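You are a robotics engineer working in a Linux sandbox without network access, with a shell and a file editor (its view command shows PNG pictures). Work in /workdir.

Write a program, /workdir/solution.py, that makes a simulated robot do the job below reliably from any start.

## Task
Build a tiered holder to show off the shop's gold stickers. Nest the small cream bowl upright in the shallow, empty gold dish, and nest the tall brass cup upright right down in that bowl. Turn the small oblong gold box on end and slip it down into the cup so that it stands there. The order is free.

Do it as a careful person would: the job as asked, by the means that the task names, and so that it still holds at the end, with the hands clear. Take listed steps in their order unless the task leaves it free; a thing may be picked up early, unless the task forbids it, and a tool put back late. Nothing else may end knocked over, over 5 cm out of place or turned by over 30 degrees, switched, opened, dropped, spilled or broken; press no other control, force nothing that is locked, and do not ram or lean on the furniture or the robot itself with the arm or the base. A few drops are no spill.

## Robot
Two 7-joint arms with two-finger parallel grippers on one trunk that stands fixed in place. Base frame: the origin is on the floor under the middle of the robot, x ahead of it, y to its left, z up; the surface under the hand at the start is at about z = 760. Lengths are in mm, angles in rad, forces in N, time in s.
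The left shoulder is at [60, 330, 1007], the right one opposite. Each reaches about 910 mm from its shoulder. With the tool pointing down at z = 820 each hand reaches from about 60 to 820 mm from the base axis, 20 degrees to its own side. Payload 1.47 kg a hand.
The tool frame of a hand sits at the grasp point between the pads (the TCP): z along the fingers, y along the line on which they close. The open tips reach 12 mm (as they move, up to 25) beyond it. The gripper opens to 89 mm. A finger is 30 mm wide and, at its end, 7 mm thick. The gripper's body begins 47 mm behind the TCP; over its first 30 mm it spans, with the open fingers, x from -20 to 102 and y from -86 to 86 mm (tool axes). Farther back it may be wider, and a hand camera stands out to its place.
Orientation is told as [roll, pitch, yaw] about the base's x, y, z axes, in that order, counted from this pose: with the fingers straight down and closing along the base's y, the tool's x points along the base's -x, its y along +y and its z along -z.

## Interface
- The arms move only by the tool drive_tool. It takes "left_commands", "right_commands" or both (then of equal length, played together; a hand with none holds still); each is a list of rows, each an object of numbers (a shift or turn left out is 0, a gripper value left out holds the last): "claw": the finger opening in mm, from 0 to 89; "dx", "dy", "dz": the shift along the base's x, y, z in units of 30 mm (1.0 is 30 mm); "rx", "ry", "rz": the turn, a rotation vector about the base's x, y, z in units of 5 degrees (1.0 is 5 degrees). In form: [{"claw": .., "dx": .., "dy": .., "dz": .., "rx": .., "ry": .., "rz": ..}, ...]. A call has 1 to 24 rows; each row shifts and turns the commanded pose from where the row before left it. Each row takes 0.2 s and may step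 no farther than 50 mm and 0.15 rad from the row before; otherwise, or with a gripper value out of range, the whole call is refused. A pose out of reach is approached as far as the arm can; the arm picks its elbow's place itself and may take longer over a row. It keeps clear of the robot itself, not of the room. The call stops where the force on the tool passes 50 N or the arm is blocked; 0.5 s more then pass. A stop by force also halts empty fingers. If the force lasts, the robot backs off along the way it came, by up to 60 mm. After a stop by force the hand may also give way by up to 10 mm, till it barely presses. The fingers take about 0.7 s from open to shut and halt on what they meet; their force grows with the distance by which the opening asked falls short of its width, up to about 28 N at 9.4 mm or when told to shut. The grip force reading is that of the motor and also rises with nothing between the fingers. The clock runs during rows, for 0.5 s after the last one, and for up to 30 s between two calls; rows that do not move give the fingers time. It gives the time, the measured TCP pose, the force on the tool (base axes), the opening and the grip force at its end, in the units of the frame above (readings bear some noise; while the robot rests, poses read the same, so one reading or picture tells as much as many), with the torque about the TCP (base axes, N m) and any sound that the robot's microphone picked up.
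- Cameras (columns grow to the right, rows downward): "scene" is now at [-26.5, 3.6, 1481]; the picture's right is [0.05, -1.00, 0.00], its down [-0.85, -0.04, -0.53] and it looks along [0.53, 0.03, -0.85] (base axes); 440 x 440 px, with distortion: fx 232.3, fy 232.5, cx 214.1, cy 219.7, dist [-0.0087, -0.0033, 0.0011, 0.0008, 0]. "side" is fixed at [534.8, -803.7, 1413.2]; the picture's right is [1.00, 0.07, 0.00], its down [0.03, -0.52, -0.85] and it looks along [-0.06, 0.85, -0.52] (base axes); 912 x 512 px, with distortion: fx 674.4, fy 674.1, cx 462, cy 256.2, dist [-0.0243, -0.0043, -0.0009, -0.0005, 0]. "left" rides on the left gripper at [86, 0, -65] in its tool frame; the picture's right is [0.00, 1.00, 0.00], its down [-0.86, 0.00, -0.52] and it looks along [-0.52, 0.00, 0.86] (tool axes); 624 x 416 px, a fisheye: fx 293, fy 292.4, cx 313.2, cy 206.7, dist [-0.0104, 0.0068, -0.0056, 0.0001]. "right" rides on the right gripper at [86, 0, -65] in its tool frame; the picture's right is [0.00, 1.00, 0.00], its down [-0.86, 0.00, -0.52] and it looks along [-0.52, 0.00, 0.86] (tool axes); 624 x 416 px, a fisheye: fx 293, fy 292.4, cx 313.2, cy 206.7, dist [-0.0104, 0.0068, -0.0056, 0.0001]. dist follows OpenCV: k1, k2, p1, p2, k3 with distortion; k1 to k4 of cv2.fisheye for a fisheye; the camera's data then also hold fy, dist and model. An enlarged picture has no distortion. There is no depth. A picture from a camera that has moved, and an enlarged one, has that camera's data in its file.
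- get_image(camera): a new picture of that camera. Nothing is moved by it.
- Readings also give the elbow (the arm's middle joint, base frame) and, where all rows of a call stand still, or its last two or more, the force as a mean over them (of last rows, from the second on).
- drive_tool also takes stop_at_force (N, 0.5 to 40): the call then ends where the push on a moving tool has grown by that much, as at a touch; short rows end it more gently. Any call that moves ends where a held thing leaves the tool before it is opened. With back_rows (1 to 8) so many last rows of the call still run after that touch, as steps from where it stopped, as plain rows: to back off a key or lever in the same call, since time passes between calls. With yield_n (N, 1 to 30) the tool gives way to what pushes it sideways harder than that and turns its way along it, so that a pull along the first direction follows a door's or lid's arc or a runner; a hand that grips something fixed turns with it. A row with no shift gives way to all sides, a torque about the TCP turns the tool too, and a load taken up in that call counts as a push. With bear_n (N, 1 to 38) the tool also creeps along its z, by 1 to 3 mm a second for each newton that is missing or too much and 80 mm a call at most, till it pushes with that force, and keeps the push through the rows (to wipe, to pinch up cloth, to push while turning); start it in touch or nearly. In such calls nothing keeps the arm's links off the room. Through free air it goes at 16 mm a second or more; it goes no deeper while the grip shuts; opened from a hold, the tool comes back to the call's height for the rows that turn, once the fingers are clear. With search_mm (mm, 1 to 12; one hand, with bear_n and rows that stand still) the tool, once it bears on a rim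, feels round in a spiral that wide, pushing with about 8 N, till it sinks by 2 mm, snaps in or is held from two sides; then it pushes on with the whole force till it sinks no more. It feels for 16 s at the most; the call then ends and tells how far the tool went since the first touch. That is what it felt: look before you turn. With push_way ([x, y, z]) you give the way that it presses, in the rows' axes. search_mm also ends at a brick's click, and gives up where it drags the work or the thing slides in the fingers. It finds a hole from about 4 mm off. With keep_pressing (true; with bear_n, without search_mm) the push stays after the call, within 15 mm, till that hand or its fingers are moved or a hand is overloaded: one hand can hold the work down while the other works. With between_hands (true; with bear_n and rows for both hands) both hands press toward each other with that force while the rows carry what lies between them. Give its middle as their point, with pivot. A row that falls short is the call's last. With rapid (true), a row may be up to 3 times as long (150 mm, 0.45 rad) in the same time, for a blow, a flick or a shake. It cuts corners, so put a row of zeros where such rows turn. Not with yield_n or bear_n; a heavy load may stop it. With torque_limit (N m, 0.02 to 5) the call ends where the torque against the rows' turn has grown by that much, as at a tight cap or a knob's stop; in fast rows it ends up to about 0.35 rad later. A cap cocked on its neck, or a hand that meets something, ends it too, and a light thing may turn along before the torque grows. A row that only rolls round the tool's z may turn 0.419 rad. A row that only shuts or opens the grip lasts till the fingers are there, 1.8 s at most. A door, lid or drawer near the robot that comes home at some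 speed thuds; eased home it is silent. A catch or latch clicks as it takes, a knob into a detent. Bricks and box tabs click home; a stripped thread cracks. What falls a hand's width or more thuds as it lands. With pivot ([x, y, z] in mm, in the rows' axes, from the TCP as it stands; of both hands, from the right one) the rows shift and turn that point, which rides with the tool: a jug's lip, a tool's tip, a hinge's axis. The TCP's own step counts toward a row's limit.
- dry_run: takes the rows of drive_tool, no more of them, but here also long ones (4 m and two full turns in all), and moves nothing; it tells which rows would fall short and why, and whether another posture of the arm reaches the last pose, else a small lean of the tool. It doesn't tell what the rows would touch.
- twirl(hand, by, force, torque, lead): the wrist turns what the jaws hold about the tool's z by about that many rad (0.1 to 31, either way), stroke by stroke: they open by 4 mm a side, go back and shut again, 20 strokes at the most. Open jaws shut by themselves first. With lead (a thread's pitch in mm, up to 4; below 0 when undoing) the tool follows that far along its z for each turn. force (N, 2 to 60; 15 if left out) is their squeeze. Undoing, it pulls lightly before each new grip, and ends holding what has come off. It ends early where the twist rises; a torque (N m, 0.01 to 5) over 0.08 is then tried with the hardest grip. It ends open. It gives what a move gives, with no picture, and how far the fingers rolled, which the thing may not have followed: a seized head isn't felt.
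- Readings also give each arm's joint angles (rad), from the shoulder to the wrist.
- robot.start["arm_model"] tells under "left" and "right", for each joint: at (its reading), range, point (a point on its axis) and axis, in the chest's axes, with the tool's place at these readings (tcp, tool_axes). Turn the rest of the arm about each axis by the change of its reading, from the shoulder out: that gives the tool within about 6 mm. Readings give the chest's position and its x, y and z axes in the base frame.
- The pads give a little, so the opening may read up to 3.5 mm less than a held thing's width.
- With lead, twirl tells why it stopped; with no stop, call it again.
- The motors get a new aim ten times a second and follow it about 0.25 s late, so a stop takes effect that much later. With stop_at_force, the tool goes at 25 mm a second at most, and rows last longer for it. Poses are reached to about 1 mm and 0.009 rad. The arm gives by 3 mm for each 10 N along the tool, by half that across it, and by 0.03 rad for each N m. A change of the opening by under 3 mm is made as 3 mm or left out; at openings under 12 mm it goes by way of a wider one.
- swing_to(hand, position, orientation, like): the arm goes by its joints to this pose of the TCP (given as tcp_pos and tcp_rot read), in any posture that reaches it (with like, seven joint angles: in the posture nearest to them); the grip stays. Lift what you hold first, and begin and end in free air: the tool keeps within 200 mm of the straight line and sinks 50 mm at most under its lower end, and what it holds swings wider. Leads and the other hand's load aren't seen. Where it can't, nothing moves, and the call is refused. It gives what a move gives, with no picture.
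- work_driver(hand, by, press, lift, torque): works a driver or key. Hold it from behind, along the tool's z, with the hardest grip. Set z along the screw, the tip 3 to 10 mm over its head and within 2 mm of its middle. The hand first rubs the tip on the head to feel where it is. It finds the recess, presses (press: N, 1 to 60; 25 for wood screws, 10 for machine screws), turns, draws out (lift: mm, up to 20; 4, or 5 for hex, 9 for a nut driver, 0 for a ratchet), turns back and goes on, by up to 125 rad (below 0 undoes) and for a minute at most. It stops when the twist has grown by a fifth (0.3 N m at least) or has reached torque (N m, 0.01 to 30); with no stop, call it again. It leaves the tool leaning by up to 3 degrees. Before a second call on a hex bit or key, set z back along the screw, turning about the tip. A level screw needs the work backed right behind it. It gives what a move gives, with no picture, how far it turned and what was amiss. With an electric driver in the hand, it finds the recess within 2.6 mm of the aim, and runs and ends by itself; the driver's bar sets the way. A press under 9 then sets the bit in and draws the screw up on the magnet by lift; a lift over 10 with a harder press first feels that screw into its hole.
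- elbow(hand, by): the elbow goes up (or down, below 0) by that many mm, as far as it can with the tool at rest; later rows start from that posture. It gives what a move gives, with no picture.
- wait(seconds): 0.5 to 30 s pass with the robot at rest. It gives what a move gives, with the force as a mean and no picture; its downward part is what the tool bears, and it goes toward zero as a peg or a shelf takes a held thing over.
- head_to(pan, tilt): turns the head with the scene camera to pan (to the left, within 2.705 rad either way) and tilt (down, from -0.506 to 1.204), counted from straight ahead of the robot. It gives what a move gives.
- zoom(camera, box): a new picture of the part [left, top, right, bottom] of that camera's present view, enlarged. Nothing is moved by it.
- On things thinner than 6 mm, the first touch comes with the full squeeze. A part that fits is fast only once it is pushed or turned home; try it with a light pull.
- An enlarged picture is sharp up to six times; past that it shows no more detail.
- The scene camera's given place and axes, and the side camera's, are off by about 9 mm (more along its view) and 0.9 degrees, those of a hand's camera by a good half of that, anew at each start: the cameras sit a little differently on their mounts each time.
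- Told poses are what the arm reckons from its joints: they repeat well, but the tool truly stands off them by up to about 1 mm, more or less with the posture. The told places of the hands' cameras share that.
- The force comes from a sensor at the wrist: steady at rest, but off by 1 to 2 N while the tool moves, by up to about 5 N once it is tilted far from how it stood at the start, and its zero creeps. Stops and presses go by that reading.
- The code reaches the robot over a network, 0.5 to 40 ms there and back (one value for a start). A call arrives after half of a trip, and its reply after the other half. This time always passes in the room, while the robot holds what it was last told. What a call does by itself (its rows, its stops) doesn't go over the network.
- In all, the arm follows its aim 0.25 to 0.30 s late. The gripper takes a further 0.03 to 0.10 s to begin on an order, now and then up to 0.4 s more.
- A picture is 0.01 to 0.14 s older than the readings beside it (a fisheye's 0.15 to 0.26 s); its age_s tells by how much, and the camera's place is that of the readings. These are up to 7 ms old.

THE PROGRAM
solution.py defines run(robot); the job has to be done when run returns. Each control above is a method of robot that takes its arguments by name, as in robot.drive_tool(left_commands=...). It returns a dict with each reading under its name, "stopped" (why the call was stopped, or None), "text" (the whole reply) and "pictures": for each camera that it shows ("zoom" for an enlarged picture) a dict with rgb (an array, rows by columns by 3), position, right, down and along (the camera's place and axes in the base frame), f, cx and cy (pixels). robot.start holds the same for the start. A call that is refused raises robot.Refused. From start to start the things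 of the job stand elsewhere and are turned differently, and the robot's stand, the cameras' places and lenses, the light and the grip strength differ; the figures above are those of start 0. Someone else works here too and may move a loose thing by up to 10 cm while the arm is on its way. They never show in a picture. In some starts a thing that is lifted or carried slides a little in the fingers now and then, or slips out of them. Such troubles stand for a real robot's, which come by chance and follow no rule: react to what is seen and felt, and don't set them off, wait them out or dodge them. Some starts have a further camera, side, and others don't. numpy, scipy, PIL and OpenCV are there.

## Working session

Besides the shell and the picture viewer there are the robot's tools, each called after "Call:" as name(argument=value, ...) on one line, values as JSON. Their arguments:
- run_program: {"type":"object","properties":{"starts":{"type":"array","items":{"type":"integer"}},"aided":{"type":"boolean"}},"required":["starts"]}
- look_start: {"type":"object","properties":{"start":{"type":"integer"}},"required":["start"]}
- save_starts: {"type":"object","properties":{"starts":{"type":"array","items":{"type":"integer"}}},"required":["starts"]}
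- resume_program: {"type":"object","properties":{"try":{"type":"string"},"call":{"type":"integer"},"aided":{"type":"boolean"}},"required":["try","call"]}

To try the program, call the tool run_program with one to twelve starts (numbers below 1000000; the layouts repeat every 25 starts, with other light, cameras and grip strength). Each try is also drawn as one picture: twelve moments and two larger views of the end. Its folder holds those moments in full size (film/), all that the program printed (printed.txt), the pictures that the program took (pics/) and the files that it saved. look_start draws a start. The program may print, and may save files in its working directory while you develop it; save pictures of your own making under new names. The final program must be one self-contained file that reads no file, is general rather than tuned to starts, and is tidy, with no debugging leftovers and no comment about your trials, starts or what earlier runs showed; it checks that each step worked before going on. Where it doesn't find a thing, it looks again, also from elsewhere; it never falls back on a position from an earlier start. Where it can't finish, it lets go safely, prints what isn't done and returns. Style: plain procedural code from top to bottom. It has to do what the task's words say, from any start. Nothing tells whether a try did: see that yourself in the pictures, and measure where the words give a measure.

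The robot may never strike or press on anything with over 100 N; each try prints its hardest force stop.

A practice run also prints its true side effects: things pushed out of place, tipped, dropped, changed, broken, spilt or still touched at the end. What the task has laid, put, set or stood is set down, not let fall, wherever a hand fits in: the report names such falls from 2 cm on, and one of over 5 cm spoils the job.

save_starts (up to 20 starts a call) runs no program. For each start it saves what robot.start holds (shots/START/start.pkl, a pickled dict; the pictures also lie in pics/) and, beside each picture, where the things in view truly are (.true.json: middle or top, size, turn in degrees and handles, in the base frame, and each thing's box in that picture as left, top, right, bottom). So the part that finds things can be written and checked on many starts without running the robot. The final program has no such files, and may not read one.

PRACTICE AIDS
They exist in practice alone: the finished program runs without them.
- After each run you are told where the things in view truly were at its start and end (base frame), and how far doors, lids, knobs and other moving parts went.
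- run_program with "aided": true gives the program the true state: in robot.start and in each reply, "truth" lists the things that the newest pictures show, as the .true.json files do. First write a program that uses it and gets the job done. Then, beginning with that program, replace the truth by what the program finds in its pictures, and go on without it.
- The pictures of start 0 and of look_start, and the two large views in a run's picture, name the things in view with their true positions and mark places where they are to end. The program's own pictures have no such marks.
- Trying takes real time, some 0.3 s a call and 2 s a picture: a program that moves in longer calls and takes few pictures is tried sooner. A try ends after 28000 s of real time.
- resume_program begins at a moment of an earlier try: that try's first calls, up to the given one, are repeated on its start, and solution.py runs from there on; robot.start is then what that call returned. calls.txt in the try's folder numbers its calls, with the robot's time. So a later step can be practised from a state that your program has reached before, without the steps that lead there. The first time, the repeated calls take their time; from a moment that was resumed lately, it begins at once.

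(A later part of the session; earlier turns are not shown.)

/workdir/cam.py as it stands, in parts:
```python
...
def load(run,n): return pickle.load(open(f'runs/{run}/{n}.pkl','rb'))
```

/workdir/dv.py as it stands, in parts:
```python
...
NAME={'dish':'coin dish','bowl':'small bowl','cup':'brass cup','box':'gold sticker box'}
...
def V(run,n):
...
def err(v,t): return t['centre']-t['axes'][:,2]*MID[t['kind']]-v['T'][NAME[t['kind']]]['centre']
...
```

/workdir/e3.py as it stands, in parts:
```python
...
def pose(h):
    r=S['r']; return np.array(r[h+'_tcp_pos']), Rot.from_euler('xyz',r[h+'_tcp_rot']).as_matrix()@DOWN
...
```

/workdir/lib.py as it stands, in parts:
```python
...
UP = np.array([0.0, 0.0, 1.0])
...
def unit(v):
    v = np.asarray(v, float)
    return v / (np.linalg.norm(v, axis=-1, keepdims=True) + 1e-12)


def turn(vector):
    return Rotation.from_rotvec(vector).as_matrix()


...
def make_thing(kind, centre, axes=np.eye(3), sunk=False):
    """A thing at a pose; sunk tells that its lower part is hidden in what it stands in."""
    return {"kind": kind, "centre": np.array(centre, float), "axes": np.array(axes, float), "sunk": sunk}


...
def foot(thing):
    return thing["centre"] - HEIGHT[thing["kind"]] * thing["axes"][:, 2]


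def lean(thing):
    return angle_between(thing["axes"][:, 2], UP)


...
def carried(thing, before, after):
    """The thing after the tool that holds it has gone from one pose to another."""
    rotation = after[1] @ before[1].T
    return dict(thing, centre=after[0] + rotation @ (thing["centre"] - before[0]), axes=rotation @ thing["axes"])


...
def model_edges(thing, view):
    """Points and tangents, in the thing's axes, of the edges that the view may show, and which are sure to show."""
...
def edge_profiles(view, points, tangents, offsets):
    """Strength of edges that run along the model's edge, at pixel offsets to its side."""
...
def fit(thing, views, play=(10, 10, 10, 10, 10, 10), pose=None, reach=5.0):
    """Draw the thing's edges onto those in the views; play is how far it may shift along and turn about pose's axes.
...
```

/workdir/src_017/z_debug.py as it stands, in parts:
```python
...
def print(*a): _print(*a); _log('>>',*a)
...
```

```bash
cd /workdir && cat src/b_find.py src/z_debug.py; cat dv.py
```

```text
def best_views(thing, views, count):
    """The views that show the thing largest and least hidden."""
    def worth(view):
        seen = sample(view["mask"], project(view, outline(thing))[:, None]).mean()
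        return seen**2 / np.linalg.norm(view["position"] - thing["centre"])

    return sorted(views, key=worth, reverse=True)[:count]


def looks_right(thing, views):
    """Whether the colour fits: cream for the bowl, gold or brass for the others."""
    colours = np.vstack([colour_of(thing, view) for view in views])
    if len(colours) < 20:
        return thing["kind"] == "bowl"
    brightness, warmth = np.median(colours, 0)
    if thing["kind"] == "bowl":
        return warmth < 0.8 and brightness > 4.3
    return warmth > (0.55 if thing["kind"] == "box" else 0.8)


def guesses(kind, views, area, thorough):
    """Poses worth a closer fit: resting in the usual ways or, if thorough, also raised and tilted."""
    if kind == "box":
        poses = [(1, TABLE + BOX[1])]
        if thorough:
            poses += [(n, TABLE + BOX[n] + rise) for n in (0, 1, 2) for rise in (0, 22, 44)]
        return search_boxes(views, area, poses, 8 if thorough else 4)
    rises = {"dish": [0], "bowl": [2], "cup": [0, 21]}[kind]
    return search_rims(views, kind, area, [TABLE + HEIGHT[kind] + rise for rise in rises + [10] * thorough], 3)


def merit(thing):
    """How well a fit stands out from chance ones."""
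    return thing["support"] + 0.3 * (thing["shown"] + min(thing["sharpness"], 0.5))


def recognise(kind, views, area, expected=None):
    """The thing of this kind as the views show it in the area, or None."""
    found = []
    for thorough in (False, True):
        for guess in ([expected] if expected else []) + guesses(kind, views, area, thorough):
            near = best_views(guess, views, 3)
            thing = fit(guess, near)
            if thing["support"] > 0.72 and outline(thing)[:, 2].min() > TABLE - 8 and looks_right(thing, near):
                found.append(thing)
        best = max(found, key=merit, default=None)
        if best and merit(best) > 1.2:
            break
    if best and kind == "box" and best["axes"][2, 2] < 0:
        best["axes"] = best["axes"] * [1, -1, -1]
    return best


# ---------------------------------------------------------------- obstacles

def map_desk(views):
    """Heights above the table of whatever stands on it, in cells of MAP_STEP over DESK."""
    def seen_on(images, z):
        pixels = [project(view, plane(DESK, z, MAP_STEP)) for view in views]
        return (np.array([sample(image, p) for image, p in zip(images, pixels)]),
                np.array([sample(view["mask"], p) for view, p in zip(views, pixels)], np.float32))

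    def low_share(values, shown):
        ordered = np.sort(np.where(shown > 0, values, 99), 0)
        return np.take_along_axis(ordered, (shown.sum(0) // 3).astype(int)[None], 0)[0] * (shown.sum(0) > 2)

    images = [np.log(cv2.GaussianBlur(np.float32(view["picture"]["rgb"]), (0, 0), 1.0) + 40) for view in views]
    slopes = [np.linalg.norm(np.hypot(*np.gradient(image, axis=(0, 1))), axis=-1) for image in images]
    edges = low_share(*seen_on([cv2.GaussianBlur(np.minimum(s / 0.12, 1) ** 2, (0, 0), 3) for s in slopes], TABLE))
    colours, shown = seen_on(images, TABLE)
    colours = np.ma.masked_where(np.repeat(shown[..., None] == 0, 3, -1), colours)
    exposures = np.ma.median((colours - np.ma.median(colours, 0)).reshape(len(views), -1, 3), 1).filled(0)
    images = [image - exposure.astype(np.float32) for image, exposure in zip(images, exposures)]
    shade = low_share(*seen_on([image.mean(-1) for image in images], TABLE))
    covered = (edges > 0.25) | (shade > np.percentile(shade[shade > 0], 25) + 0.6)
    covered = ndimage.binary_opening(ndimage.binary_closing(covered), np.ones((4, 4)))

    levels, costs = np.arange(0, 136, 8.0), []
    for level in levels:
        colours, shown = seen_on(images, TABLE + level)
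        weights = shown
        for _ in range(3):
            mean = (colours * weights[..., None]).sum(0) / (weights.sum(0)[..., None] + 1e-6)
            gaps = np.abs(colours - mean).mean(-1)
            weights = shown / (gaps + 0.05)
        cost = ((np.minimum(gaps, 0.25) * shown).sum(0) + 0.3) / (shown.sum(0) + 1.5)
        costs.append(cv2.GaussianBlur(cost, (0, 0), 1.3) + 0.0001 * level)
    heights = ndimage.median_filter(levels[np.argmin(costs, 0)], 3) * covered
    return np.maximum(ndimage.grey_closing(heights, 7), 48) * covered


def cells(points, shape):
    index = np.round((points - [DESK[0], DESK[2], TABLE]) / MAP_STEP).astype(int)
    return tuple(np.clip(index[..., n], 0, size - 1) for n, size in enumerate(shape))


def heights_with(job, left_out):
    """The map of the desk with the things of the job drawn in, but for those left out."""
    heights = job["map"].copy()
    for kind, thing in job["things"].items():
        if thing and kind not in left_out:
            points = outline(thing)
            patch = np.zeros(heights.shape, np.uint8)
            corners = np.column_stack(cells(points, heights.shape)[::-1]).astype(np.int32)
            cv2.fillConvexPoly(patch, cv2.convexHull(corners), 1)
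            heights = np.maximum(heights, patch * (points[:, 2].max() - TABLE))
    return heights


def free_room(heights):
    """Distance to the nearest obstacle for each cell of the space over the desk."""
    return ndimage.distance_transform_edt(np.arange(0, 200, MAP_STEP) >= heights[..., None], sampling=MAP_STEP)


def hand_points(opening):
    """Points all over the gripper, its camera and the wrist, in tool axes."""
    parts = hand_parts(opening) + [cuboid([17, -22, -100], [108, 22, -62]), cuboid([-57, -35, -125], [0, 35, -85]),
                                   cuboid([-42, -42, -250], [42, 42, -90])]
    points = np.vstack([(part + share * (part[:, None] - part)).reshape(-1, 3)
                        for part in parts for share in (1 / 3, 1)])
    return points[np.unique(np.round(points / 14), axis=0, return_index=True)[1]]


def crowding(room, points):
    """Nothing for points that keep well clear; over 1 where they would touch something, the table or the trunk."""
    near = np.clip(1 - room[cells(points, room.shape)] / 45, 0, 1) ** 2
    trunk = np.clip(2 - np.hypot(points[:, 0], points[:, 1]).min() / 70, 0, 2)
    return near.max() + 4 * near.mean() + 3 * trunk + 3 * (points[:, 2].min() < TABLE + 1)




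# ======== development logging only
import pickle, time, traceback
np.set_printoptions(precision=1, suppress=True, linewidth=200)
_N={'dish':'coin dish','bowl':'small bowl','cup':'brass cup','box':'gold sticker box'}
_D={'T':{},'n':0,'log':open('log.txt','w',buffering=1),'job':None}
def _log(*a):
    j=_D['job']; _D['log'].write('%6.1f '%(j['reading']['t'] if j else 0)+' '.join(str(np.round(x,2) if isinstance(x,float) else x) for x in a)+'\n')
def _cmp(t):
    if t is None: return 'None'
    s='%s %s lean %.1f sup %.2f shown %.2f'%(t['kind'],t['centre'],lean(t),t.get('support',0),t.get('shown',0))
    T=_D['T'].get(_N[t['kind']])
    if T:
        mid=t['centre']-t['axes'][:,2]*{'dish':8,'bowl':23.7,'cup':50,'box':0}[t['kind']]
        s+=' | err %s true tilt %s z %s'%(mid-T['centre'],T.get('tilt'),T['foot_top_z'])
    return s
class _Robot:
    def __init__(s,r): s._r=r; s.start=r.start; s.Refused=r.Refused
    def __getattr__(s,n):
        def call(**k):
            try: r=getattr(s._r,n)(**k)
            except s.Refused as e: _log('REFUSED',n,str(e)[:150]); raise
            if n=='get_image':
                for t in r.get('truth',[]):
                    if 'centre' in t: _D['T'][t['name']]=t
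            if r.get('stopped'): _log('  stop:',r['stopped'][:90])
            if 'sound' in r: _log('  sound',r['sound'])
            return r
        return call
def _wrap(name,after=None,before=None):
    f=globals()[name]
    def g(*a,**k):
        if before: before(*a,**k)
        t=time.process_time(); r=f(*a,**k); _D['dt']=time.process_time()-t
        if after: after(r,*a,**k)
        return r
    globals()[name]=g
def _look(v,job,hand):
    _D['n']+=1; v['n']=_D['n']
    pickle.dump({'pic':{**v['picture'],'rgb':cv2.imencode('.png',v['picture']['rgb'])[1]},'T':dict(_D['T']),'pose':tool(job,hand),'w':width(job,hand),'hand':hand,'error':job['error'][hand]},open('v%03d.pkl'%_D['n'],'wb'))
_wrap('look',_look)
_wrap('calibrate',lambda r,v:_log('calib',r[:3],np.degrees(r[3:]),'dt',_D['dt']))
_wrap('recognise',lambda r,k,v,*a,**kw:_log('recognise',[x['n'] for x in v][:3],_cmp(r),'dt',_D['dt']))
_wrap('map_desk',lambda r,v:(np.save('map.npy',r.astype('uint8')),_log('map dt',_D['dt'])))
def _st(job,h): return '%s %s %s w %.1f q %s'%(h,tool(job,h)[0],angles_of(h,tool(job,h)),width(job,h),np.array(job['reading'][h+'_joint angles']))
_wrap('pick_up',lambda r,job,*a:_log('picked',_st(job,job['hand']),_cmp(job['held']['thing']),'dt',_D['dt']))
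_wrap('carry',lambda r,job,*a:_log('carried',_st(job,job['held']['hand']),'dt',_D['dt']))
_wrap('see_held',lambda r,job:_log('held',r['n'],_cmp(in_hand(job))))
_wrap('follow_base',lambda r,job,k,v:_log('base',_cmp(job['things'][BASE[k]])))
_wrap('let_go',None,lambda job,*o:_log('let go',_st(job,job['held']['hand']),'foot',foot(carried(job['held']['thing'],job['held']['pose'],tool(job,job['held']['hand']))),'F',job['reading'][job['held']['hand']+'_wrist_force']))
_wrap('survey',None,lambda job:_D.update(job=job))
_wrap('recover',None,lambda job:_log('RECOVER',_st(job,job['hand'])))
_wrap('examine',lambda r,job,k:_log('examined',k,sorted(job['nested']),*['%s %s s%.2f'%(n,t['centre'],t.get('sharpness',0)) for n,t in job['things'].items() if t]))
_PATH=open('path.txt','w',buffering=1)
_wrap('drive',lambda r,job,h,rows,**k:_PATH.write('%.1f %s F %s %s\n'%(job['reading']['t'],_st(job,h),job['reading'][h+'_wrist_force'],k or '')))
_print=print
def print(*a): _print(*a); _log('>>',*a)
_run=run
def run(robot):
    try: _run(_Robot(robot))
    except Exception: _log(traceback.format_exc()); raise
    _log('end cpu',time.process_time()); _log('FINAL',{k:(_D['T'][n]['centre'],_D['T'][n].get('tilt')) for k,n in _N.items() if n in _D['T']})
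from lib import *; from mont import mont; import pickle,time,glob,re
np.set_printoptions(precision=1,suppress=True,linewidth=190)
NAME={'dish':'coin dish','bowl':'small bowl','cup':'brass cup','box':'gold sticker box'}
MID={'dish':8,'bowl':23.7,'cup':50,'box':0}
def V(run,n):
    d=pickle.load(open(f'runs/{run}/v{n:03d}.pkl','rb')); d['pic']['rgb']=cv2.imdecode(d['pic']['rgb'],1)
    e=d['error']
    if not e.any():
        for k in range(15,200):
            try: o=pickle.load(open(f'runs/{run}/v{k:03d}.pkl','rb'))
            except FileNotFoundError: break
            if o['hand']==d['hand'] and o['error'].any(): e=o['error']; break
    v=hand_view(d['pic'],e,d['pose'],d['w']); v.update(T=d['T'],pose=d['pose'],n=n,w=d['w'],hand=d['hand']); return v
def true(v,k):
    t=v['T'][NAME[k]]; return make_thing(k,np.array(t['centre'])+UP*MID[k])
def err(v,t): return t['centre']-t['axes'][:,2]*MID[t['kind']]-v['T'][NAME[t['kind']]]['centre']
def draw(v,things,gamma=0.7,zoom=1,every=2):
    im=(255*(v['picture']['rgb'][:,:,::-1]/255)**gamma).astype('uint8').copy()
    im[v['mask']==0]//=2; im[v['mask']==0,0]+=70
    im=cv2.resize(im,None,fx=zoom,fy=zoom,interpolation=cv2.INTER_CUBIC)
    for t,c in zip(things,[(0,255,0),(0,0,255),(255,255,0),(255,0,255)]):
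        p,_,_=model_edges(t,v)
        for q in project(v,t['centre']+p@t['axes'].T)[::every]: cv2.circle(im,tuple(np.round(((q+.5)*zoom-.5)*4).astype(int)),5,c,-1,shift=2)
    return im
def crop(v,t,things,half=130,zoom=2,**k):
    c=project(v,(t['centre']-t['axes'][:,2]*MID[t['kind']]*.6)[None])[0]*zoom
    return cv2.getRectSubPix(draw(v,things,zoom=zoom,**k),(2*half*zoom,2*half*zoom),tuple(map(float,c)))
```

```bash
cd /workdir && head -c 900 runs/022_start305/printed.txt; echo; ls runs/022_start305/pics; grep -n "" runs/020_start305/path.txt | tail -32 | cut -c1-200
```

```text
{'stopped': None, 't': 258.5, 'left_tcp_pos': [390.5, 149.5, 877.9], 'left_tcp_rot': [0.0, -0.002, 2.948], 'left_wrist_force': [-0.2, -0.1, -0.1], 'left_moment': [-0.01, -0.05, 0.01], 'left_grip_width': 30.4, 'left_grasp_force': 18.3, 'left_joint angles': [0.365, -0.182, 0.136, 2.51, 0.033, 0.813, 0.281], 'left_elbow': [55.9, 323.8, 1305.0], "left joints allow a turn about the tool's z of": [3.491, -2.793]}
[{'name': 'brass cup', 'centre': [379.0, -6.0, 831.0], 'size': [86.0, 86.0, 100.0], 'yaw': -15.0, 'tilt': 2, 'foot_top_z': [779.0, 883.0]}, {'name': 'gold sticker box', 'centre': [384.0, 151.0, 810.0], 'size': [38.0, 100.0, 31.0], 'yaw': -11.0, 'tilt': 90, 'foot_top_z': [760.0, 860.0]}]
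[{'name': 'small bowl', 'centre': [379.0, -6.0, 788.0], 'size': [112.0, 109.0, 49.0], 'yaw': 96.0, 'tilt': 0, 'foot_top_z': [764.0, 813.0]}, {'name': 'brass cup', 'centre': [379.0, -6.0, 831.0], 'size'
205_left.json
205_left.png
206_scene.json
206_scene.png
52:207.4 left [801.5  84.7 792.2] [178.   38.1   0.2] w 37.2 q [ 0.4  1.  -0.2  1.3 -0.4  0.2  0.7] F [-0.4, 0.4, -0.1] 
53:211.8 left [801.7  84.5 996.4] [178.   38.    0.2] w 37.2 q [ 0.4  0.7 -0.   1.2 -0.3  0.6  0.5] F [-0.6, 0.8, -1.3] 
54:216.4 left [339.3 200.3 996. ] [217.8  -7.1   0. ] w 37.2 q [ 0.4 -0.5 -0.1  2.4  0.1  1.3  1. ] F [-0.4, 0.3, -0.4] 
55:223.0 left [340.4 200.1 844.9] [218.2  -6.7   0.2] w 37.2 q [ 0.4 -0.3 -0.   2.7  0.1  0.8  1. ] F [-0.8, 0.2, -0.5] {'stop_at_force': 6}
56:225.8 left [364.4 246.6 844.7] [258.  -52.3   0.1] w 37.2 q [ 0.2  0.  -0.5  2.6  0.9  1.2  0.5] F [-1.1, 0.0, 0.0] 
57:227.8 left [363.4 250.1 844.5] [257.9 -52.2   0.1] w 37.2 q [ 0.2  0.  -0.5  2.5  0.9  1.2  0.5] F [-1.2, -0.2, -0.1] 
58:228.7 left [363.7 250.  836.3] [257.9 -52.2   0.1] w 37.2 q [ 0.2  0.1 -0.5  2.5  0.9  1.2  0.5] F [-1.1, 0.1, 0.7] {'stop_at_force': 4}
59:230.3 left [364.2 249.5 827.2] [257.9 -52.2   0.2] w 37.2 q [ 0.2  0.1 -0.5  2.5  0.9  1.2  0.5] F [-0.9, 0.5, 1.1] {'stop_at_force': 2}
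60:231.3 left [364.1 249.5 827.2] [257.9 -52.2   0.2] w 55.2 q [ 0.2  0.1 -0.5  2.5  0.9  1.2  0.5] F [-1.1, 0.2, 0.5] 
61:232.6 left [367.3 269.  868.2] [257.9 -52.2   0.3] w 55.2 q [ 0.2 -0.  -0.5  2.5  0.8  1.3  0.6] F [-1.5, -0.1, 0.8] 
62:234.2 left [379.1 324.9 983.9] [258.  -52.1   0.2] w 55.2 q [ 0.1 -0.2 -0.5  2.3  0.6  1.6  0.8] F [-1.0, 0.0, 0.7] 
63:236.7 left [356.8 248.4 956.5] [162.2  10.1   0.4] w 55.2 q [ 0.3 -0.7 -0.   2.7  0.   1.  -0.1] F [-0.6, 0.2, 0.0] 
64:239.7 left [301.8  81.1 956.1] [161.7  10.   -0.1] w 55.2 q [ 0.4 -0.6  0.4  2.6  0.2  0.9  0.4] F [-0.5, 0.2, -0.1] 
65:244.6 left [301.8  81.1 956.1] [161.7  10.    0. ] w 55.2 q [ 0.4 -0.6  0.4  2.6  0.2  0.9  0.4] F [-0.4, 0.1, -0.1] 
66:245.4 left [299.3  82.7 985.2] [161.7  10.    0. ] w 55.2 q [ 0.4 -0.6  0.4  2.5  0.2  1.   0.4] F [-0.7, 0.4, -0.4] 
67:247.9 left [360.1 230.7 915.5] [168.3  -0.4   0.1] w 55.2 q [ 0.3 -0.5  0.   2.6  0.   1.   0.1] F [-0.2, -0.2, 0.3] 
68:250.1 left [359.2 231.4 897.1] [168.8   0.   -0.1] w 55.2 q [ 0.3 -0.4  0.   2.7  0.   0.9  0.1] F [-1.1, -0.4, -0.3] 
69:252.2 left [359.9 231.5 857.8] [168.8   0.1  -0.1] w 55.2 q [ 0.3 -0.4  0.   2.7  0.   0.8  0.1] F [-0.7, -0.3, 0.3] {'stop_at_force': 5}
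70:253.4 left [359.8 231.5 857.8] [168.8   0.1  -0.1] w 30.8 q [ 0.3 -0.4  0.   2.7  0.   0.8  0.1] F [-0.6, -0.2, 0.4] 
71:254.8 left [359.4 231.8 877.5] [168.8   0.   -0.1] w 30.4 q [ 0.3 -0.4  0.   2.7  0.   0.8  0.1] F [-0.3, 0.0, -0.7] 
72:256.1 left [391.1 148.9 878.3] [168.7   0.   -0.1] w 30.4 q [ 0.4 -0.2  0.1  2.5  0.   0.8  0.3] F [-0.5, 0.0, -0.8] 
73:258.7 left [ 389.1  150.7 1025.9] [168.8   0.   -0.1] w 30.4 q [ 0.4 -0.4  0.1  2.2  0.   1.3  0.3] F [-0.3, -0.1, -0.7] 
74:260.7 left [ 379.7   -5.3 1026.4] [168.8   0.1   0.3] w 30.4 q [ 0.5 -0.1  0.3  1.9  0.   1.3  0.6] F [-0.6, -0.2, -0.4] 
75:262.7 left [ 379.7   -4.7 1026.2] [168.8   0.1   0.3] w 30.4 q [ 0.5 -0.1  0.3  1.9  0.   1.3  0.6] F [-0.5, -0.2, -0.4] 
76:268.6 left [377.3  -4.7 891.5] [168.8   0.1   0.3] w 30.4 q [ 0.5  0.1  0.3  2.2 -0.   0.9  0.6] F [-0.6, -0.2, -0.2] {'stop_at_force': 4}
77:270.1 left [378.3  -4.7 883.6] [168.8   0.1   0.3] w 30.4 q [ 0.5  0.1  0.3  2.2 -0.   0.9  0.6] F [-0.2, 0.3, 0.6] {'stop_at_force': 2}
78:271.0 left [378.3  -4.7 883.6] [168.8   0.1   0.3] w 39.2 q [ 0.5  0.1  0.3  2.2 -0.   0.9  0.6] F [-0.2, 0.2, 0.2] 
79:272.4 left [378.4  -4.5 928.8] [168.8   0.2   0.3] w 39.2 q [ 0.5  0.   0.3  2.1 -0.   1.   0.6] F [-0.7, 0.2, 0.0] 
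80:273.4 left [378.   -4.3 984.8] [168.9   0.1   0.4] w 39.2 q [ 0.5 -0.   0.3  2.   0.   1.1  0.6] F [-0.4, 0.1, 0.0] 
81:276.0 left [335.1  19.5 939.1] [133.5  24.9  -0.1] w 39.2 q [ 0.8 -0.4  0.   2.7 -0.   0.4  0.1] F [-0.6, 0.0, 0.3] 
82:278.7 left [462.4 139.8 939.6] [133.5  24.9   0.1] w 39.2 q [ 0.8 -0.3 -0.4  2.6  0.1  0.5 -0.5] F [-0.8, 0.4, -0.1] 
83:282.8 left [455.  146.7 985.6] [133.5  25.   -0.1] w 39.2 q [ 0.8 -0.4 -0.4  2.5  0.1  0.6 -0.5] F [-0.1, -0.2, 0.1] 
```

```bash
cd /workdir && cat > t30.py <<'EOF'
from dv import *
ims=[]
for n in (37,38,39,40):
    v=V('020_start309',n); T=v['T'][NAME['box']]; print(n,T,v['pose'][0],v['w'])
    ims.append(cv2.resize(v['picture']['rgb'][:,:,::-1],None,fx=1.3,fy=1.3))
cv2.imwrite('v/a.png',np.vstack([np.hstack(ims[:2]),np.hstack(ims[2:])]))
EOF
python t30.py
```

```text
37 {'name': 'gold sticker box', 'centre': [264.0, -5.0, 978.0], 'size': [38.0, 100.0, 31.0], 'yaw': -53.0, 'tilt': 90, 'foot_top_z': [927.0, 1028.0]} [ 263.5   -4.5 1026.4] 30.4
38 {'name': 'gold sticker box', 'centre': [277.0, -18.0, 979.0], 'size': [38.0, 100.0, 31.0], 'yaw': -53.0, 'tilt': 89, 'foot_top_z': [926.0, 1031.0]} [ 270.7  -11.6 1026.5] 30.4
39 {'name': 'gold sticker box', 'centre': [264.0, -5.0, 978.0], 'size': [38.0, 100.0, 31.0], 'yaw': -53.0, 'tilt': 90, 'foot_top_z': [927.0, 1028.0]} [ 264.    -4.4 1026.3] 30.4
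40 {'name': 'gold sticker box', 'centre': [278.0, -20.0, 974.0], 'size': [38.0, 100.0, 31.0], 'yaw': -53.0, 'tilt': 88, 'foot_top_z': [921.0, 1027.0]} [ 270.3  -12.7 1026.8] 30.4
```

View /workdir/v/a.png

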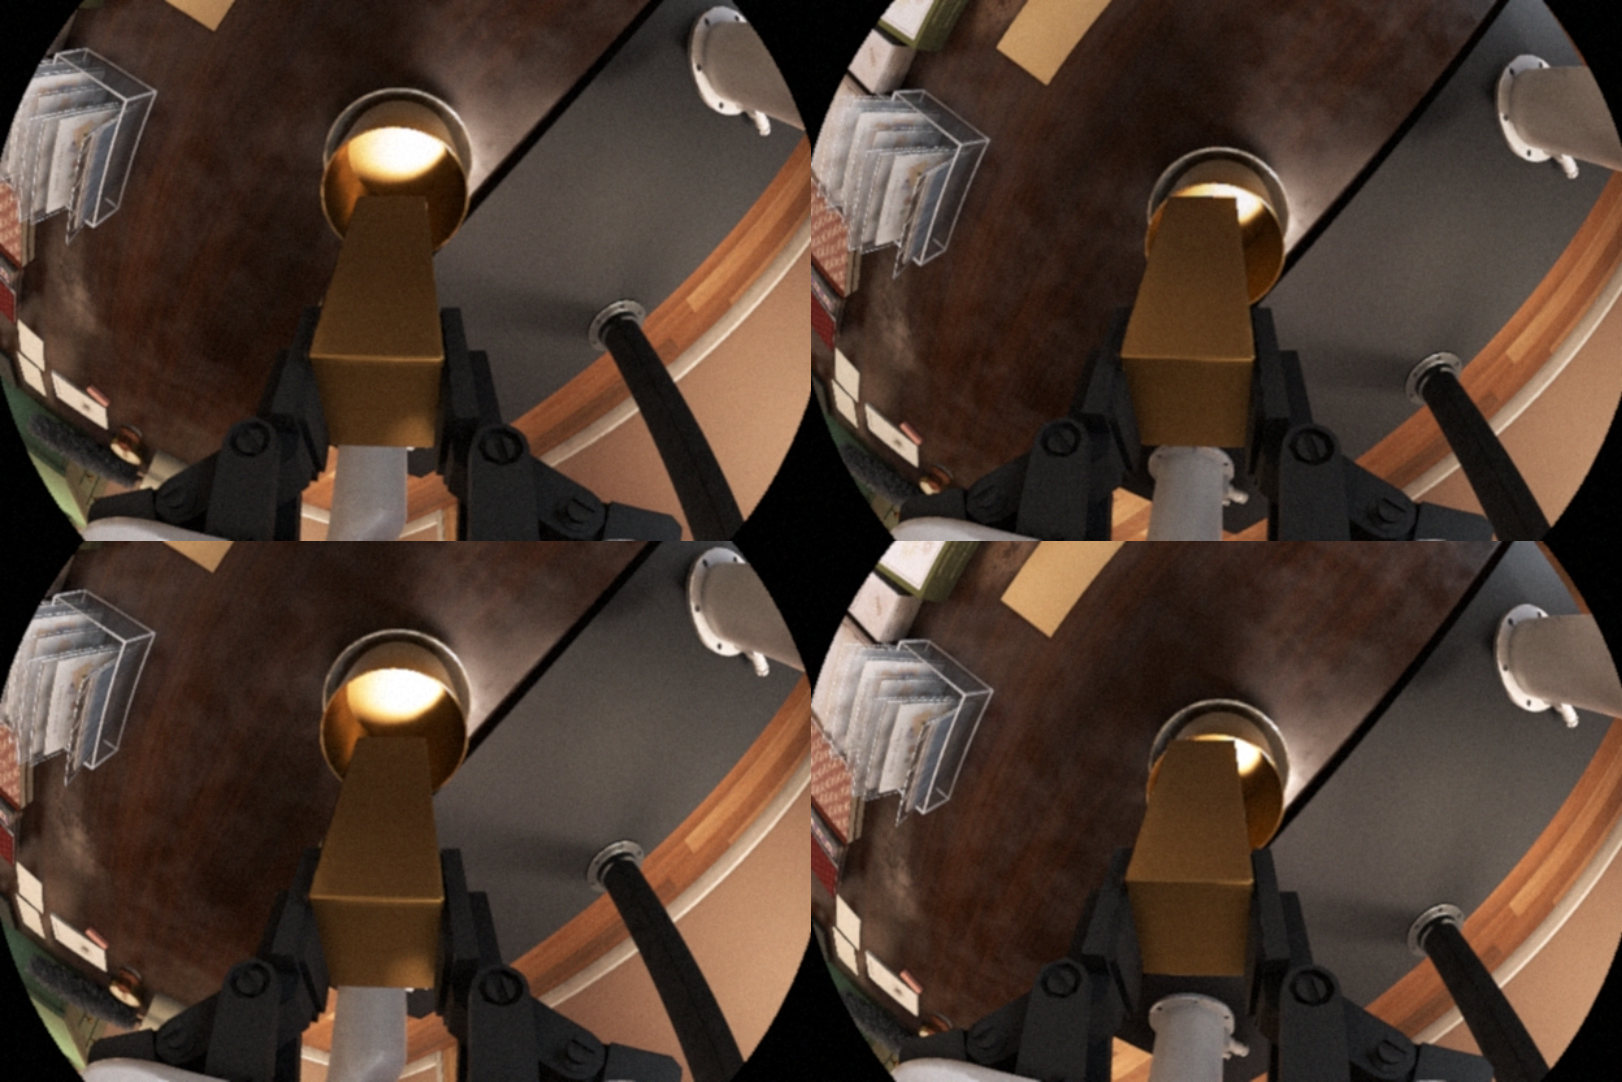

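```bash
cd /workdir && nproc && cat > t31.py <<'EOF'
# all held views: candidates of the multi-start with their scores and errors
from dv import *
import sys, multiprocessing as mp
def cases():
    out=[]
    for f in sorted(glob.glob('runs/01[5-8]_*/log.txt')+glob.glob('runs/020_*/log.txt')):
        run=f.split('/')[1]
        for l in open(f):
            m=re.search(r'held (\d+) (\w+) \[(.*?)\] lean ([\d.]+) sup ([\d.]+) shown ([\d.]+) \| err \[(.*?)\]',l)
            if m: out.append((run,int(m[1]),m[2],np.array(m[7].split(),float),float(m[4]),float(m[5]),float(m[6])))
    return out
if __name__=='__main__':
    C=cases(); print(len(C))
    for k in ('bowl','cup','box'):
        c=[x for x in C if x[2]==k]; e=np.array([np.linalg.norm(x[3]) for x in c]); s=np.array([x[5] for x in c])
        print(k,len(c),'err pct',np.percentile(e,[50,90,99,100]),'sup pct',np.percentile(s*100,[0,5,25,50]))
        for x in c:
            if np.linalg.norm(x[3])>4.5 or x[5]<0.8: print('   ',x)
EOF
python t31.py
```

```text
2
136
bowl 35 err pct [1.2 2.3 4.3 4.6] sup pct [93. 95. 97. 98.]
    ('016_start228', 20, 'bowl', array([ 2.6, -3.6, -1. ]), 0.2, 0.98, 0.68)
cup 32 err pct [1.6 2.  2.8 3. ] sup pct [75.  81.2 89.5 94.5]
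    ('016_start223', 26, 'cup', array([-0.7, -0.5, -0.6]), 0.6, 0.79, 0.63)
    ('016_start225', 26, 'cup', array([-0.3,  0.7, -0.5]), 0.3, 0.75, 0.65)
box 69 err pct [ 1.5  2.3 24.3 27. ] sup pct [69. 85. 90. 94.]
    ('016_start223', 37, 'box', array([-0.5, -0.8, -0.9]), 1.2, 0.79, 0.8)
    ('017_start236', 37, 'box', array([-0.2, -0.5,  0.5]), 0.7, 0.73, 0.8)
    ('017_start242', 39, 'box', array([-0.4, -0.5,  0.3]), 0.4, 0.69, 0.83)
    ('020_start309', 37, 'box', array([-14.1,  15.6,  -9.2]), 9.6, 0.89, 0.45)
    ('020_start309', 39, 'box', array([-16.6,  18.6, -10.4]), 11.6, 0.89, 0.45)
```

```bash
cd /workdir && cat > t32.py <<'EOF'
from dv import *
from t31 import cases
import multiprocessing as mp
def work(c):
    run,n,kind=c[:3]
    v=V(run,n); pose=v['pose']; T=v['T'][NAME['box']]
    y=pose[1][:,1]; best=None
    # true pose: closing axis along tool y, try swivels about it
    idx=0 if v['w']>34 else 1
    for sw in range(-24,25,4):
        z=turn(np.radians(sw)*y)@unit(UP-y*y[2]); axes=np.zeros((3,3)); axes[:,2]=z; axes[:,idx]=y; axes[:,1-idx]=np.cross(axes[:,(2-idx)%3],axes[:,(3-idx)%3])
        t=fit(make_thing('box',T['centre'],axes),[v],(1,0.5,1,0.5,2,0.2),pose,3)
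        if abs(lean(t)-abs(90-T['tilt']))<3 and np.linalg.norm(err(v,t))<3.5 and (best is None or t['support']*t['shown']>best['support']*best['shown']): best=t
    if best is None: return c,None
    play=(3,0.3,3,0.5,4,0.2); out=[]
    for lift in (0,25):
        thing=dict(best,centre=best['centre']+lift*UP)
        first=fit(thing,[v],play,pose); cand=[(np.linalg.norm(foot(first)-foot(best)),first['support'],first['shown'],first['sharpness'],0,0)]
        for swivel in (0,10,-10,20,-20,32,-32):
            for slide in range(0,61,6):
                s=carried(thing,pose,(pose[0]-slide*UP,turn(np.radians(swivel)*pose[1][:,1])@pose[1]))
                s=fit(s,[v],np.multiply(play,2),pose,7)
                cand.append((np.linalg.norm(foot(s)-foot(best)),s['support'],s['shown'],s['sharpness'],swivel,slide))
        out.append(np.array(cand))
    return c,out
if __name__=='__main__':
    C=[c for c in cases() if c[2]=='box']
    with mp.Pool(2) as p: R=p.map(work,C,1)
    pickle.dump(R,open('held.pkl','wb'))
EOF
export OMP_NUM_THREADS=1 OPENBLAS_NUM_THREADS=1; time timeout 570 python t32.py
```

```text
real	6m13.506s
user	12m2.684s
sys	0m0.746s
```

```bash
cd /workdir && cat > t33.py <<'EOF'
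import pickle,numpy as np
np.set_printoptions(precision=2,suppress=True,linewidth=190)
R=[r for r in pickle.load(open('held.pkl','rb'))]
print(len(R),sum(r[1] is None for r in R),[r[0][:2] for r in R if r[1] is None])
R=[r for r in R if r[1] is not None]
rules={'now':(lambda c:c[1],lambda c:c[1]<0.85,0.04),
 'merit':(lambda c:c[1]+0.3*(c[2]+min(c[3],.5)),lambda c:c[1]<0.85,0.04),
 'sup+.3shown':(lambda c:c[1]+0.3*c[2],lambda c:c[1]<0.85,0.04),
 'sup+.5shown':(lambda c:c[1]+0.5*c[2],lambda c:c[1]<0.85,0.04),
 'sup*shown':(lambda c:c[1]*c[2],lambda c:c[1]<0.85,0.03),
 'sup*sqrt':(lambda c:c[1]*c[2]**.5,lambda c:c[1]<0.85,0.03),
 'merit always':(lambda c:c[1]+0.3*(c[2]+min(c[3],.5)),lambda c:True,0.04),
 'now always':(lambda c:c[1],lambda c:True,0.04),
 'sup+.5shown always':(lambda c:c[1]+0.5*c[2],lambda c:True,0.04),
 'sup*shown always':(lambda c:c[1]*c[2],lambda c:True,0.03),
}
for name,(score,gate,margin) in rules.items():
    line=name.ljust(20)
    for k in (0,1):
        bad=[]
        for c,out in R:
            best=out[k][0]
            if gate(best):
                for s in out[k][1:]:
                    if score(s)>score(best)+margin: best=s
            if best[0]>6: bad.append((c[0][-3:],c[1],round(best[0])))
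        line+=' | %d %s'%(len(bad),bad[:5])
    print(line)
for c,out in R:
    if c[0]=='020_start309':
        a=out[0]; print(c[:2],a[0]); w=a[a[:,0]>6]; print(w[np.argsort(-w[:,1])[:2]]); print('slid first',out[1][0])
print('first-fit support when slid 25 and wrong', np.sort([out[1][0][1] for c,out in R if out[1][0][0]>6])[-10:])
EOF
python t33.py
```

```text
69 1 [('020_start309', 38)]
now                  | 0 [] | 16 [('220', 40, 16), ('223', 32, 7), ('223', 37, 20), ('227', 36, 14), ('228', 36, 11)]
merit                | 0 [] | 10 [('223', 32, 7), ('223', 37, 20), ('227', 36, 14), ('230', 36, 14), ('237', 44, 19)]
sup+.3shown          | 0 [] | 11 [('223', 32, 7), ('223', 37, 20), ('227', 36, 14), ('229', 42, 73), ('230', 36, 14)]
sup+.5shown          | 0 [] | 5 [('223', 32, 7), ('223', 37, 20), ('229', 42, 73), ('237', 44, 19), ('245', 36, 19)]
sup*shown            | 1 [('309', 33, 9)] | 9 [('222', 41, 7), ('223', 32, 7), ('229', 37, 15), ('229', 38, 13), ('229', 42, 26)]
sup*sqrt             | 1 [('309', 33, 9)] | 7 [('222', 41, 7), ('223', 37, 20), ('229', 42, 26), ('237', 44, 19), ('245', 36, 19)]
merit always         | 1 [('223', 32, 7)] | 9 [('223', 32, 7), ('223', 37, 20), ('227', 36, 14), ('230', 36, 14), ('237', 44, 16)]
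now always           | 2 [('223', 32, 7), ('246', 58, 15)] | 16 [('220', 40, 16), ('223', 32, 7), ('223', 37, 20), ('227', 36, 14), ('228', 36, 11)]
sup+.5shown always   | 1 [('223', 32, 7)] | 4 [('223', 32, 7), ('223', 37, 20), ('229', 42, 73), ('237', 44, 16)]
sup*shown always     | 8 [('222', 41, 36), ('223', 32, 7), ('229', 37, 16), ('229', 38, 14), ('229', 42, 29)] | 8 [('222', 41, 7), ('223', 32, 7), ('229', 37, 15), ('229', 38, 13), ('229', 42, 26)]
('020_start309', 32) [0.06 0.92 0.57 0.21 0.   0.  ]
[[  6.41   0.94   0.58   0.21 -20.    24.  ]
 [  6.24   0.94   0.57   0.21 -20.    18.  ]]
slid first [19.45  0.69  0.41  0.14  0.    0.  ]
('020_start309', 33) [0.93 0.81 0.56 0.18 0.   0.  ]
[[  9.18   0.81   0.63   0.12 -10.     0.  ]
 [ 14.81   0.79   0.56   0.09 -32.    18.  ]]
slid first [20.64  0.53  0.35  0.09  0.    0.  ]
('020_start309', 37) [0.29 0.8  0.8  0.19 0.   0.  ]
[[ 32.35   0.85   0.5    0.22 -32.     0.  ]
 [  8.9    0.78   0.83   0.19  10.    12.  ]]
slid first [23.86  0.62  0.59  0.17  0.    0.  ]
('020_start309', 39) [0.19 0.84 0.77 0.18 0.   0.  ]
[[ 8.08  0.8   0.8   0.16  0.   12.  ]
 [ 8.3   0.79  0.8   0.16 10.   12.  ]]
slid first [24.08  0.69  0.59  0.15  0.    0.  ]
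('020_start309', 40) [2.14 1.   0.4  0.22 0.   0.  ]
[[18.55  0.71  0.85  0.2  20.    6.  ]
 [18.43  0.7   0.85  0.21 20.    0.  ]]
slid first [14.67  0.71  0.35  0.18  0.    0.  ]
first-fit support when slid 25 and wrong [0.78 0.78 0.79 0.79 0.81 0.81 0.82 0.85 0.87 0.94]
```

```bash
cd /workdir && python - <<'EOF'
import re
s=open('t33.py').read()
s=s[:s.index("rules={")]+"""rules={}
for th in (0.3,0.4,0.5,0.6):
  for g in (0.85,1.1):
    for m in (0.015,0.03):
      rules['llr %.1f g%.2f m%.3f'%(th,g,m)]=((lambda c,th=th:c[2]*(c[1]-th)),(lambda c,g=g:c[1]<g),m)
for w in (0.4,0.5,0.6,0.8):
  for m in (0.02,0.04):
    rules['sup+%.1f m%.2f'%(w,m)]=((lambda c,w=w:c[1]+w*c[2]),(lambda c:c[1]<0.85),m)
"""+s[s.index("for name,(score"):s.index("for c,out in R:\n    if c[0]")]
s=s.replace("ljust(20)","ljust(24)")
open('t34.py','w').write(s)
EOF
python t34.py | cut -c1-210
```

```text
69 1 [('020_start309', 38)]
llr 0.3 g0.85 m0.015     | 1 [('309', 33, 9)] | 6 [('222', 41, 7), ('229', 42, 26), ('237', 44, 19), ('245', 36, 19), ('309', 33, 7)]
llr 0.3 g0.85 m0.030     | 1 [('309', 33, 9)] | 7 [('222', 41, 7), ('223', 32, 7), ('229', 42, 26), ('237', 44, 19), ('245', 36, 19)]
llr 0.3 g1.10 m0.015     | 2 [('309', 33, 9), ('309', 40, 18)] | 5 [('222', 41, 7), ('229', 42, 26), ('237', 44, 6), ('309', 33, 7), ('309', 40, 9)]
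llr 0.3 g1.10 m0.030     | 3 [('223', 32, 7), ('309', 33, 9), ('309', 40, 18)] | 6 [('222', 41, 7), ('223', 32, 7), ('229', 42, 26), ('237', 44, 16), ('309', 33, 7)]
llr 0.4 g0.85 m0.015     | 1 [('309', 33, 9)] | 6 [('222', 41, 7), ('229', 42, 26), ('237', 44, 19), ('245', 36, 19), ('309', 32, 7)]
llr 0.4 g0.85 m0.030     | 1 [('309', 33, 9)] | 8 [('222', 41, 7), ('223', 32, 7), ('223', 37, 20), ('229', 42, 26), ('237', 44, 19)]
llr 0.4 g1.10 m0.015     | 2 [('309', 33, 9), ('309', 40, 18)] | 5 [('222', 41, 7), ('229', 42, 26), ('237', 44, 16), ('309', 32, 7), ('309', 40, 9)]
llr 0.4 g1.10 m0.030     | 2 [('223', 32, 7), ('309', 33, 9)] | 7 [('222', 41, 7), ('223', 32, 7), ('223', 37, 20), ('229', 42, 26), ('237', 44, 16)]
llr 0.5 g0.85 m0.015     | 1 [('309', 33, 9)] | 5 [('223', 37, 20), ('229', 42, 26), ('237', 44, 19), ('245', 36, 19), ('309', 40, 9)]
llr 0.5 g0.85 m0.030     | 0 [] | 7 [('222', 41, 7), ('223', 32, 7), ('223', 37, 20), ('229', 42, 26), ('237', 44, 19)]
llr 0.5 g1.10 m0.015     | 1 [('309', 33, 9)] | 4 [('223', 37, 20), ('229', 42, 26), ('237', 44, 16), ('309', 40, 9)]
llr 0.5 g1.10 m0.030     | 0 [] | 6 [('222', 41, 7), ('223', 32, 7), ('223', 37, 20), ('229', 42, 26), ('237', 44, 16)]
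llr 0.6 g0.85 m0.015     | 1 [('309', 33, 9)] | 4 [('223', 37, 20), ('229', 42, 73), ('237', 44, 19), ('245', 36, 19)]
llr 0.6 g0.85 m0.030     | 0 [] | 6 [('223', 32, 7), ('223', 37, 20), ('236', 37, 7), ('237', 44, 19), ('245', 36, 19)]
llr 0.6 g1.10 m0.015     | 1 [('309', 33, 9)] | 3 [('223', 37, 20), ('229', 42, 73), ('237', 44, 16)]
llr 0.6 g1.10 m0.030     | 0 [] | 5 [('223', 32, 7), ('223', 37, 20), ('236', 37, 7), ('237', 44, 16), ('249', 58, 16)]
sup+0.4 m0.02            | 1 [('309', 33, 9)] | 5 [('223', 37, 20), ('229', 42, 73), ('237', 44, 19), ('245', 36, 19), ('249', 54, 8)]
sup+0.4 m0.04            | 0 [] | 7 [('223', 32, 7), ('223', 37, 20), ('227', 36, 14), ('237', 44, 19), ('245', 36, 19)]
sup+0.5 m0.02            | 1 [('309', 33, 9)] | 5 [('223', 37, 20), ('229', 42, 73), ('237', 44, 19), ('245', 36, 19), ('249', 54, 8)]
sup+0.5 m0.04            | 0 [] | 5 [('223', 32, 7), ('223', 37, 20), ('229', 42, 73), ('237', 44, 19), ('245', 36, 19)]
sup+0.6 m0.02            | 1 [('309', 33, 9)] | 4 [('229', 42, 26), ('237', 44, 19), ('245', 36, 19), ('309', 40, 9)]
sup+0.6 m0.04            | 1 [('309', 33, 9)] | 5 [('223', 32, 7), ('223', 37, 20), ('229', 42, 26), ('237', 44, 19), ('245', 36, 19)]
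sup+0.8 m0.02            | 1 [('309', 33, 9)] | 5 [('222', 41, 7), ('229', 42, 26), ('237', 44, 19), ('245', 36, 19), ('309', 40, 9)]
sup+0.8 m0.04            | 1 [('309', 33, 9)] | 7 [('222', 41, 7), ('223', 32, 7), ('229', 42, 26), ('237', 44, 19), ('245', 36, 19)]
```

```bash
cd /workdir && cat > t35.py <<'EOF'
from dv import *
from t31 import cases
import multiprocessing as mp
def profile(t,v):
    points,tangents,sure=model_edges(t,v)
    offsets=np.arange(-1.5,1.6,0.5)
    pix,_,strength,seen=edge_profiles(v,t['centre']+points@t['axes'].T,tangents@t['axes'].T,offsets)
    return (strength.max(1)/v['grain']).astype('f2'),seen,sure
def work(c):
    run,n,kind=c[:3]
    v=V(run,n); pose=v['pose']; T=v['T'][NAME['box']]
    y=pose[1][:,1]; best=None
    idx=0 if v['w']>34 else 1
    for sw in range(-24,25,4):
        z=turn(np.radians(sw)*y)@unit(UP-y*y[2]); axes=np.zeros((3,3)); axes[:,2]=z; axes[:,idx]=y; axes[:,1-idx]=np.cross(axes[:,(2-idx)%3],axes[:,(3-idx)%3])
        t=fit(make_thing('box',T['centre'],axes),[v],(1,0.5,1,0.5,2,0.2),pose,3)
        if abs(lean(t)-abs(90-T['tilt']))<3 and np.linalg.norm(err(v,t))<3.5 and (best is None or t['support']*t['shown']>best['support']*best['shown']): best=t
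    if best is None: return c,None
    play=(3,0.3,3,0.5,4,0.2); out=[]
    for lift in (0,25):
        thing=dict(best,centre=best['centre']+lift*UP)
        cand=[fit(thing,[v],play,pose)]
        for swivel in (0,10,-10,20,-20,32,-32):
            for slide in range(0,61,6):
                s=carried(thing,pose,(pose[0]-slide*UP,turn(np.radians(swivel)*pose[1][:,1])@pose[1]))
                cand.append(fit(s,[v],np.multiply(play,2),pose,7))
        out.append([dict(s,e=foot(s)-foot(best),prof=profile(s,v)) for s in cand])
    return c,out
if __name__=='__main__':
    C=[c for c in cases() if c[2]=='box']
    with mp.Pool(2) as p: R=p.map(work,C,1)
    pickle.dump(R,open('held2.pkl','wb'))
EOF
export OMP_NUM_THREADS=1 OPENBLAS_NUM_THREADS=1; time timeout 570 python t35.py
cat > t36.py <<'EOF'
import pickle,numpy as np
R=[r for r in pickle.load(open('held2.pkl','rb')) if r[1] is not None]
def ev(name,score,margin,gate=lambda s:True):
    line=name.ljust(34)
    for k in (0,1):
        bad=[]
        for c,out in R:
            best=out[k][0]; b=score(best)
            if gate(best):
                for s in out[k][1:]:
                    x=score(s)
                    if x>b+margin: best,b=s,x
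            if np.linalg.norm(best['e'])>6: bad.append((c[0][-3:],c[1],round(np.linalg.norm(best['e']))))
        line+=' | %d %s'%(len(bad),bad[:4])
    print(line[:220])
for thr in (1.5,2.5,4):
  for th in (0.3,0.5,0.6):
    for m in (2,5):
        ev('all thr%.1f th%.1f m%d'%(thr,th,m),lambda s:np.sum((s['prof'][0][s['prof'][1]]>thr)-th),m)
for k in (2.5,5):
  for th in (0.3,0.45):
    for m in (1,3):
        ev('soft k%.1f th%.2f m%d'%(k,th,m),lambda s:np.sum((lambda p:p/(p+k))(s['prof'][0][s['prof'][1]].astype(float))-th),m)
EOF
python t36.py
```

```text
all thr1.5 th0.3 m2                | 2 [('235', 36, 36), ('309', 33, 9)] | 2 [('220', 35, 10), ('309', 33, 8)]
all thr1.5 th0.3 m5                | 0 [] | 2 [('220', 35, 10), ('309', 33, 8)]
all thr1.5 th0.5 m2                | 1 [('309', 32, 6)] | 2 [('220', 35, 10), ('309', 33, 8)]
all thr1.5 th0.5 m5                | 0 [] | 1 [('309', 33, 8)]
all thr1.5 th0.6 m2                | 1 [('309', 32, 6)] | 2 [('309', 32, 6), ('309', 33, 8)]
all thr1.5 th0.6 m5                | 0 [] | 1 [('309', 33, 8)]
all thr2.5 th0.3 m2                | 1 [('309', 33, 9)] | 3 [('220', 35, 10), ('223', 32, 7), ('309', 33, 8)]
all thr2.5 th0.3 m5                | 0 [] | 2 [('220', 35, 10), ('309', 33, 8)]
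all thr2.5 th0.5 m2                | 0 [] | 1 [('223', 32, 7)]
all thr2.5 th0.5 m5                | 0 [] | 0 []
all thr2.5 th0.6 m2                | 0 [] | 1 [('223', 32, 7)]
all thr2.5 th0.6 m5                | 0 [] | 0 []
all thr4.0 th0.3 m2                | 2 [('223', 32, 7), ('230', 36, 46)] | 2 [('223', 32, 7), ('237', 37, 7)]
all thr4.0 th0.3 m5                | 0 [] | 1 [('309', 33, 7)]
all thr4.0 th0.5 m2                | 1 [('223', 32, 7)] | 1 [('249', 54, 8)]
all thr4.0 th0.5 m5                | 0 [] | 1 [('305', 36, 13)]
all thr4.0 th0.6 m2                | 1 [('223', 32, 7)] | 1 [('249', 54, 8)]
all thr4.0 th0.6 m5                | 0 [] | 1 [('305', 36, 13)]
soft k2.5 th0.30 m1                | 2 [('230', 36, 46), ('309', 32, 6)] | 2 [('309', 32, 6), ('309', 33, 8)]
soft k2.5 th0.30 m3                | 1 [('230', 36, 46)] | 2 [('309', 32, 6), ('309', 33, 8)]
soft k2.5 th0.45 m1                | 1 [('309', 32, 6)] | 1 [('309', 32, 6)]
soft k2.5 th0.45 m3                | 0 [] | 2 [('309', 32, 6), ('309', 33, 8)]
soft k5.0 th0.30 m1                | 2 [('230', 36, 46), ('309', 32, 6)] | 2 [('237', 37, 7), ('309', 32, 6)]
soft k5.0 th0.30 m3                | 1 [('230', 36, 46)] | 1 [('309', 33, 8)]
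soft k5.0 th0.45 m1                | 1 [('309', 32, 6)] | 3 [('237', 37, 7), ('249', 54, 8), ('309', 32, 6)]
soft k5.0 th0.45 m3                | 0 [] | 2 [('305', 36, 13), ('309', 33, 8)]
real	6m28.027s
user	12m40.294s
sys	0m0.764s
```

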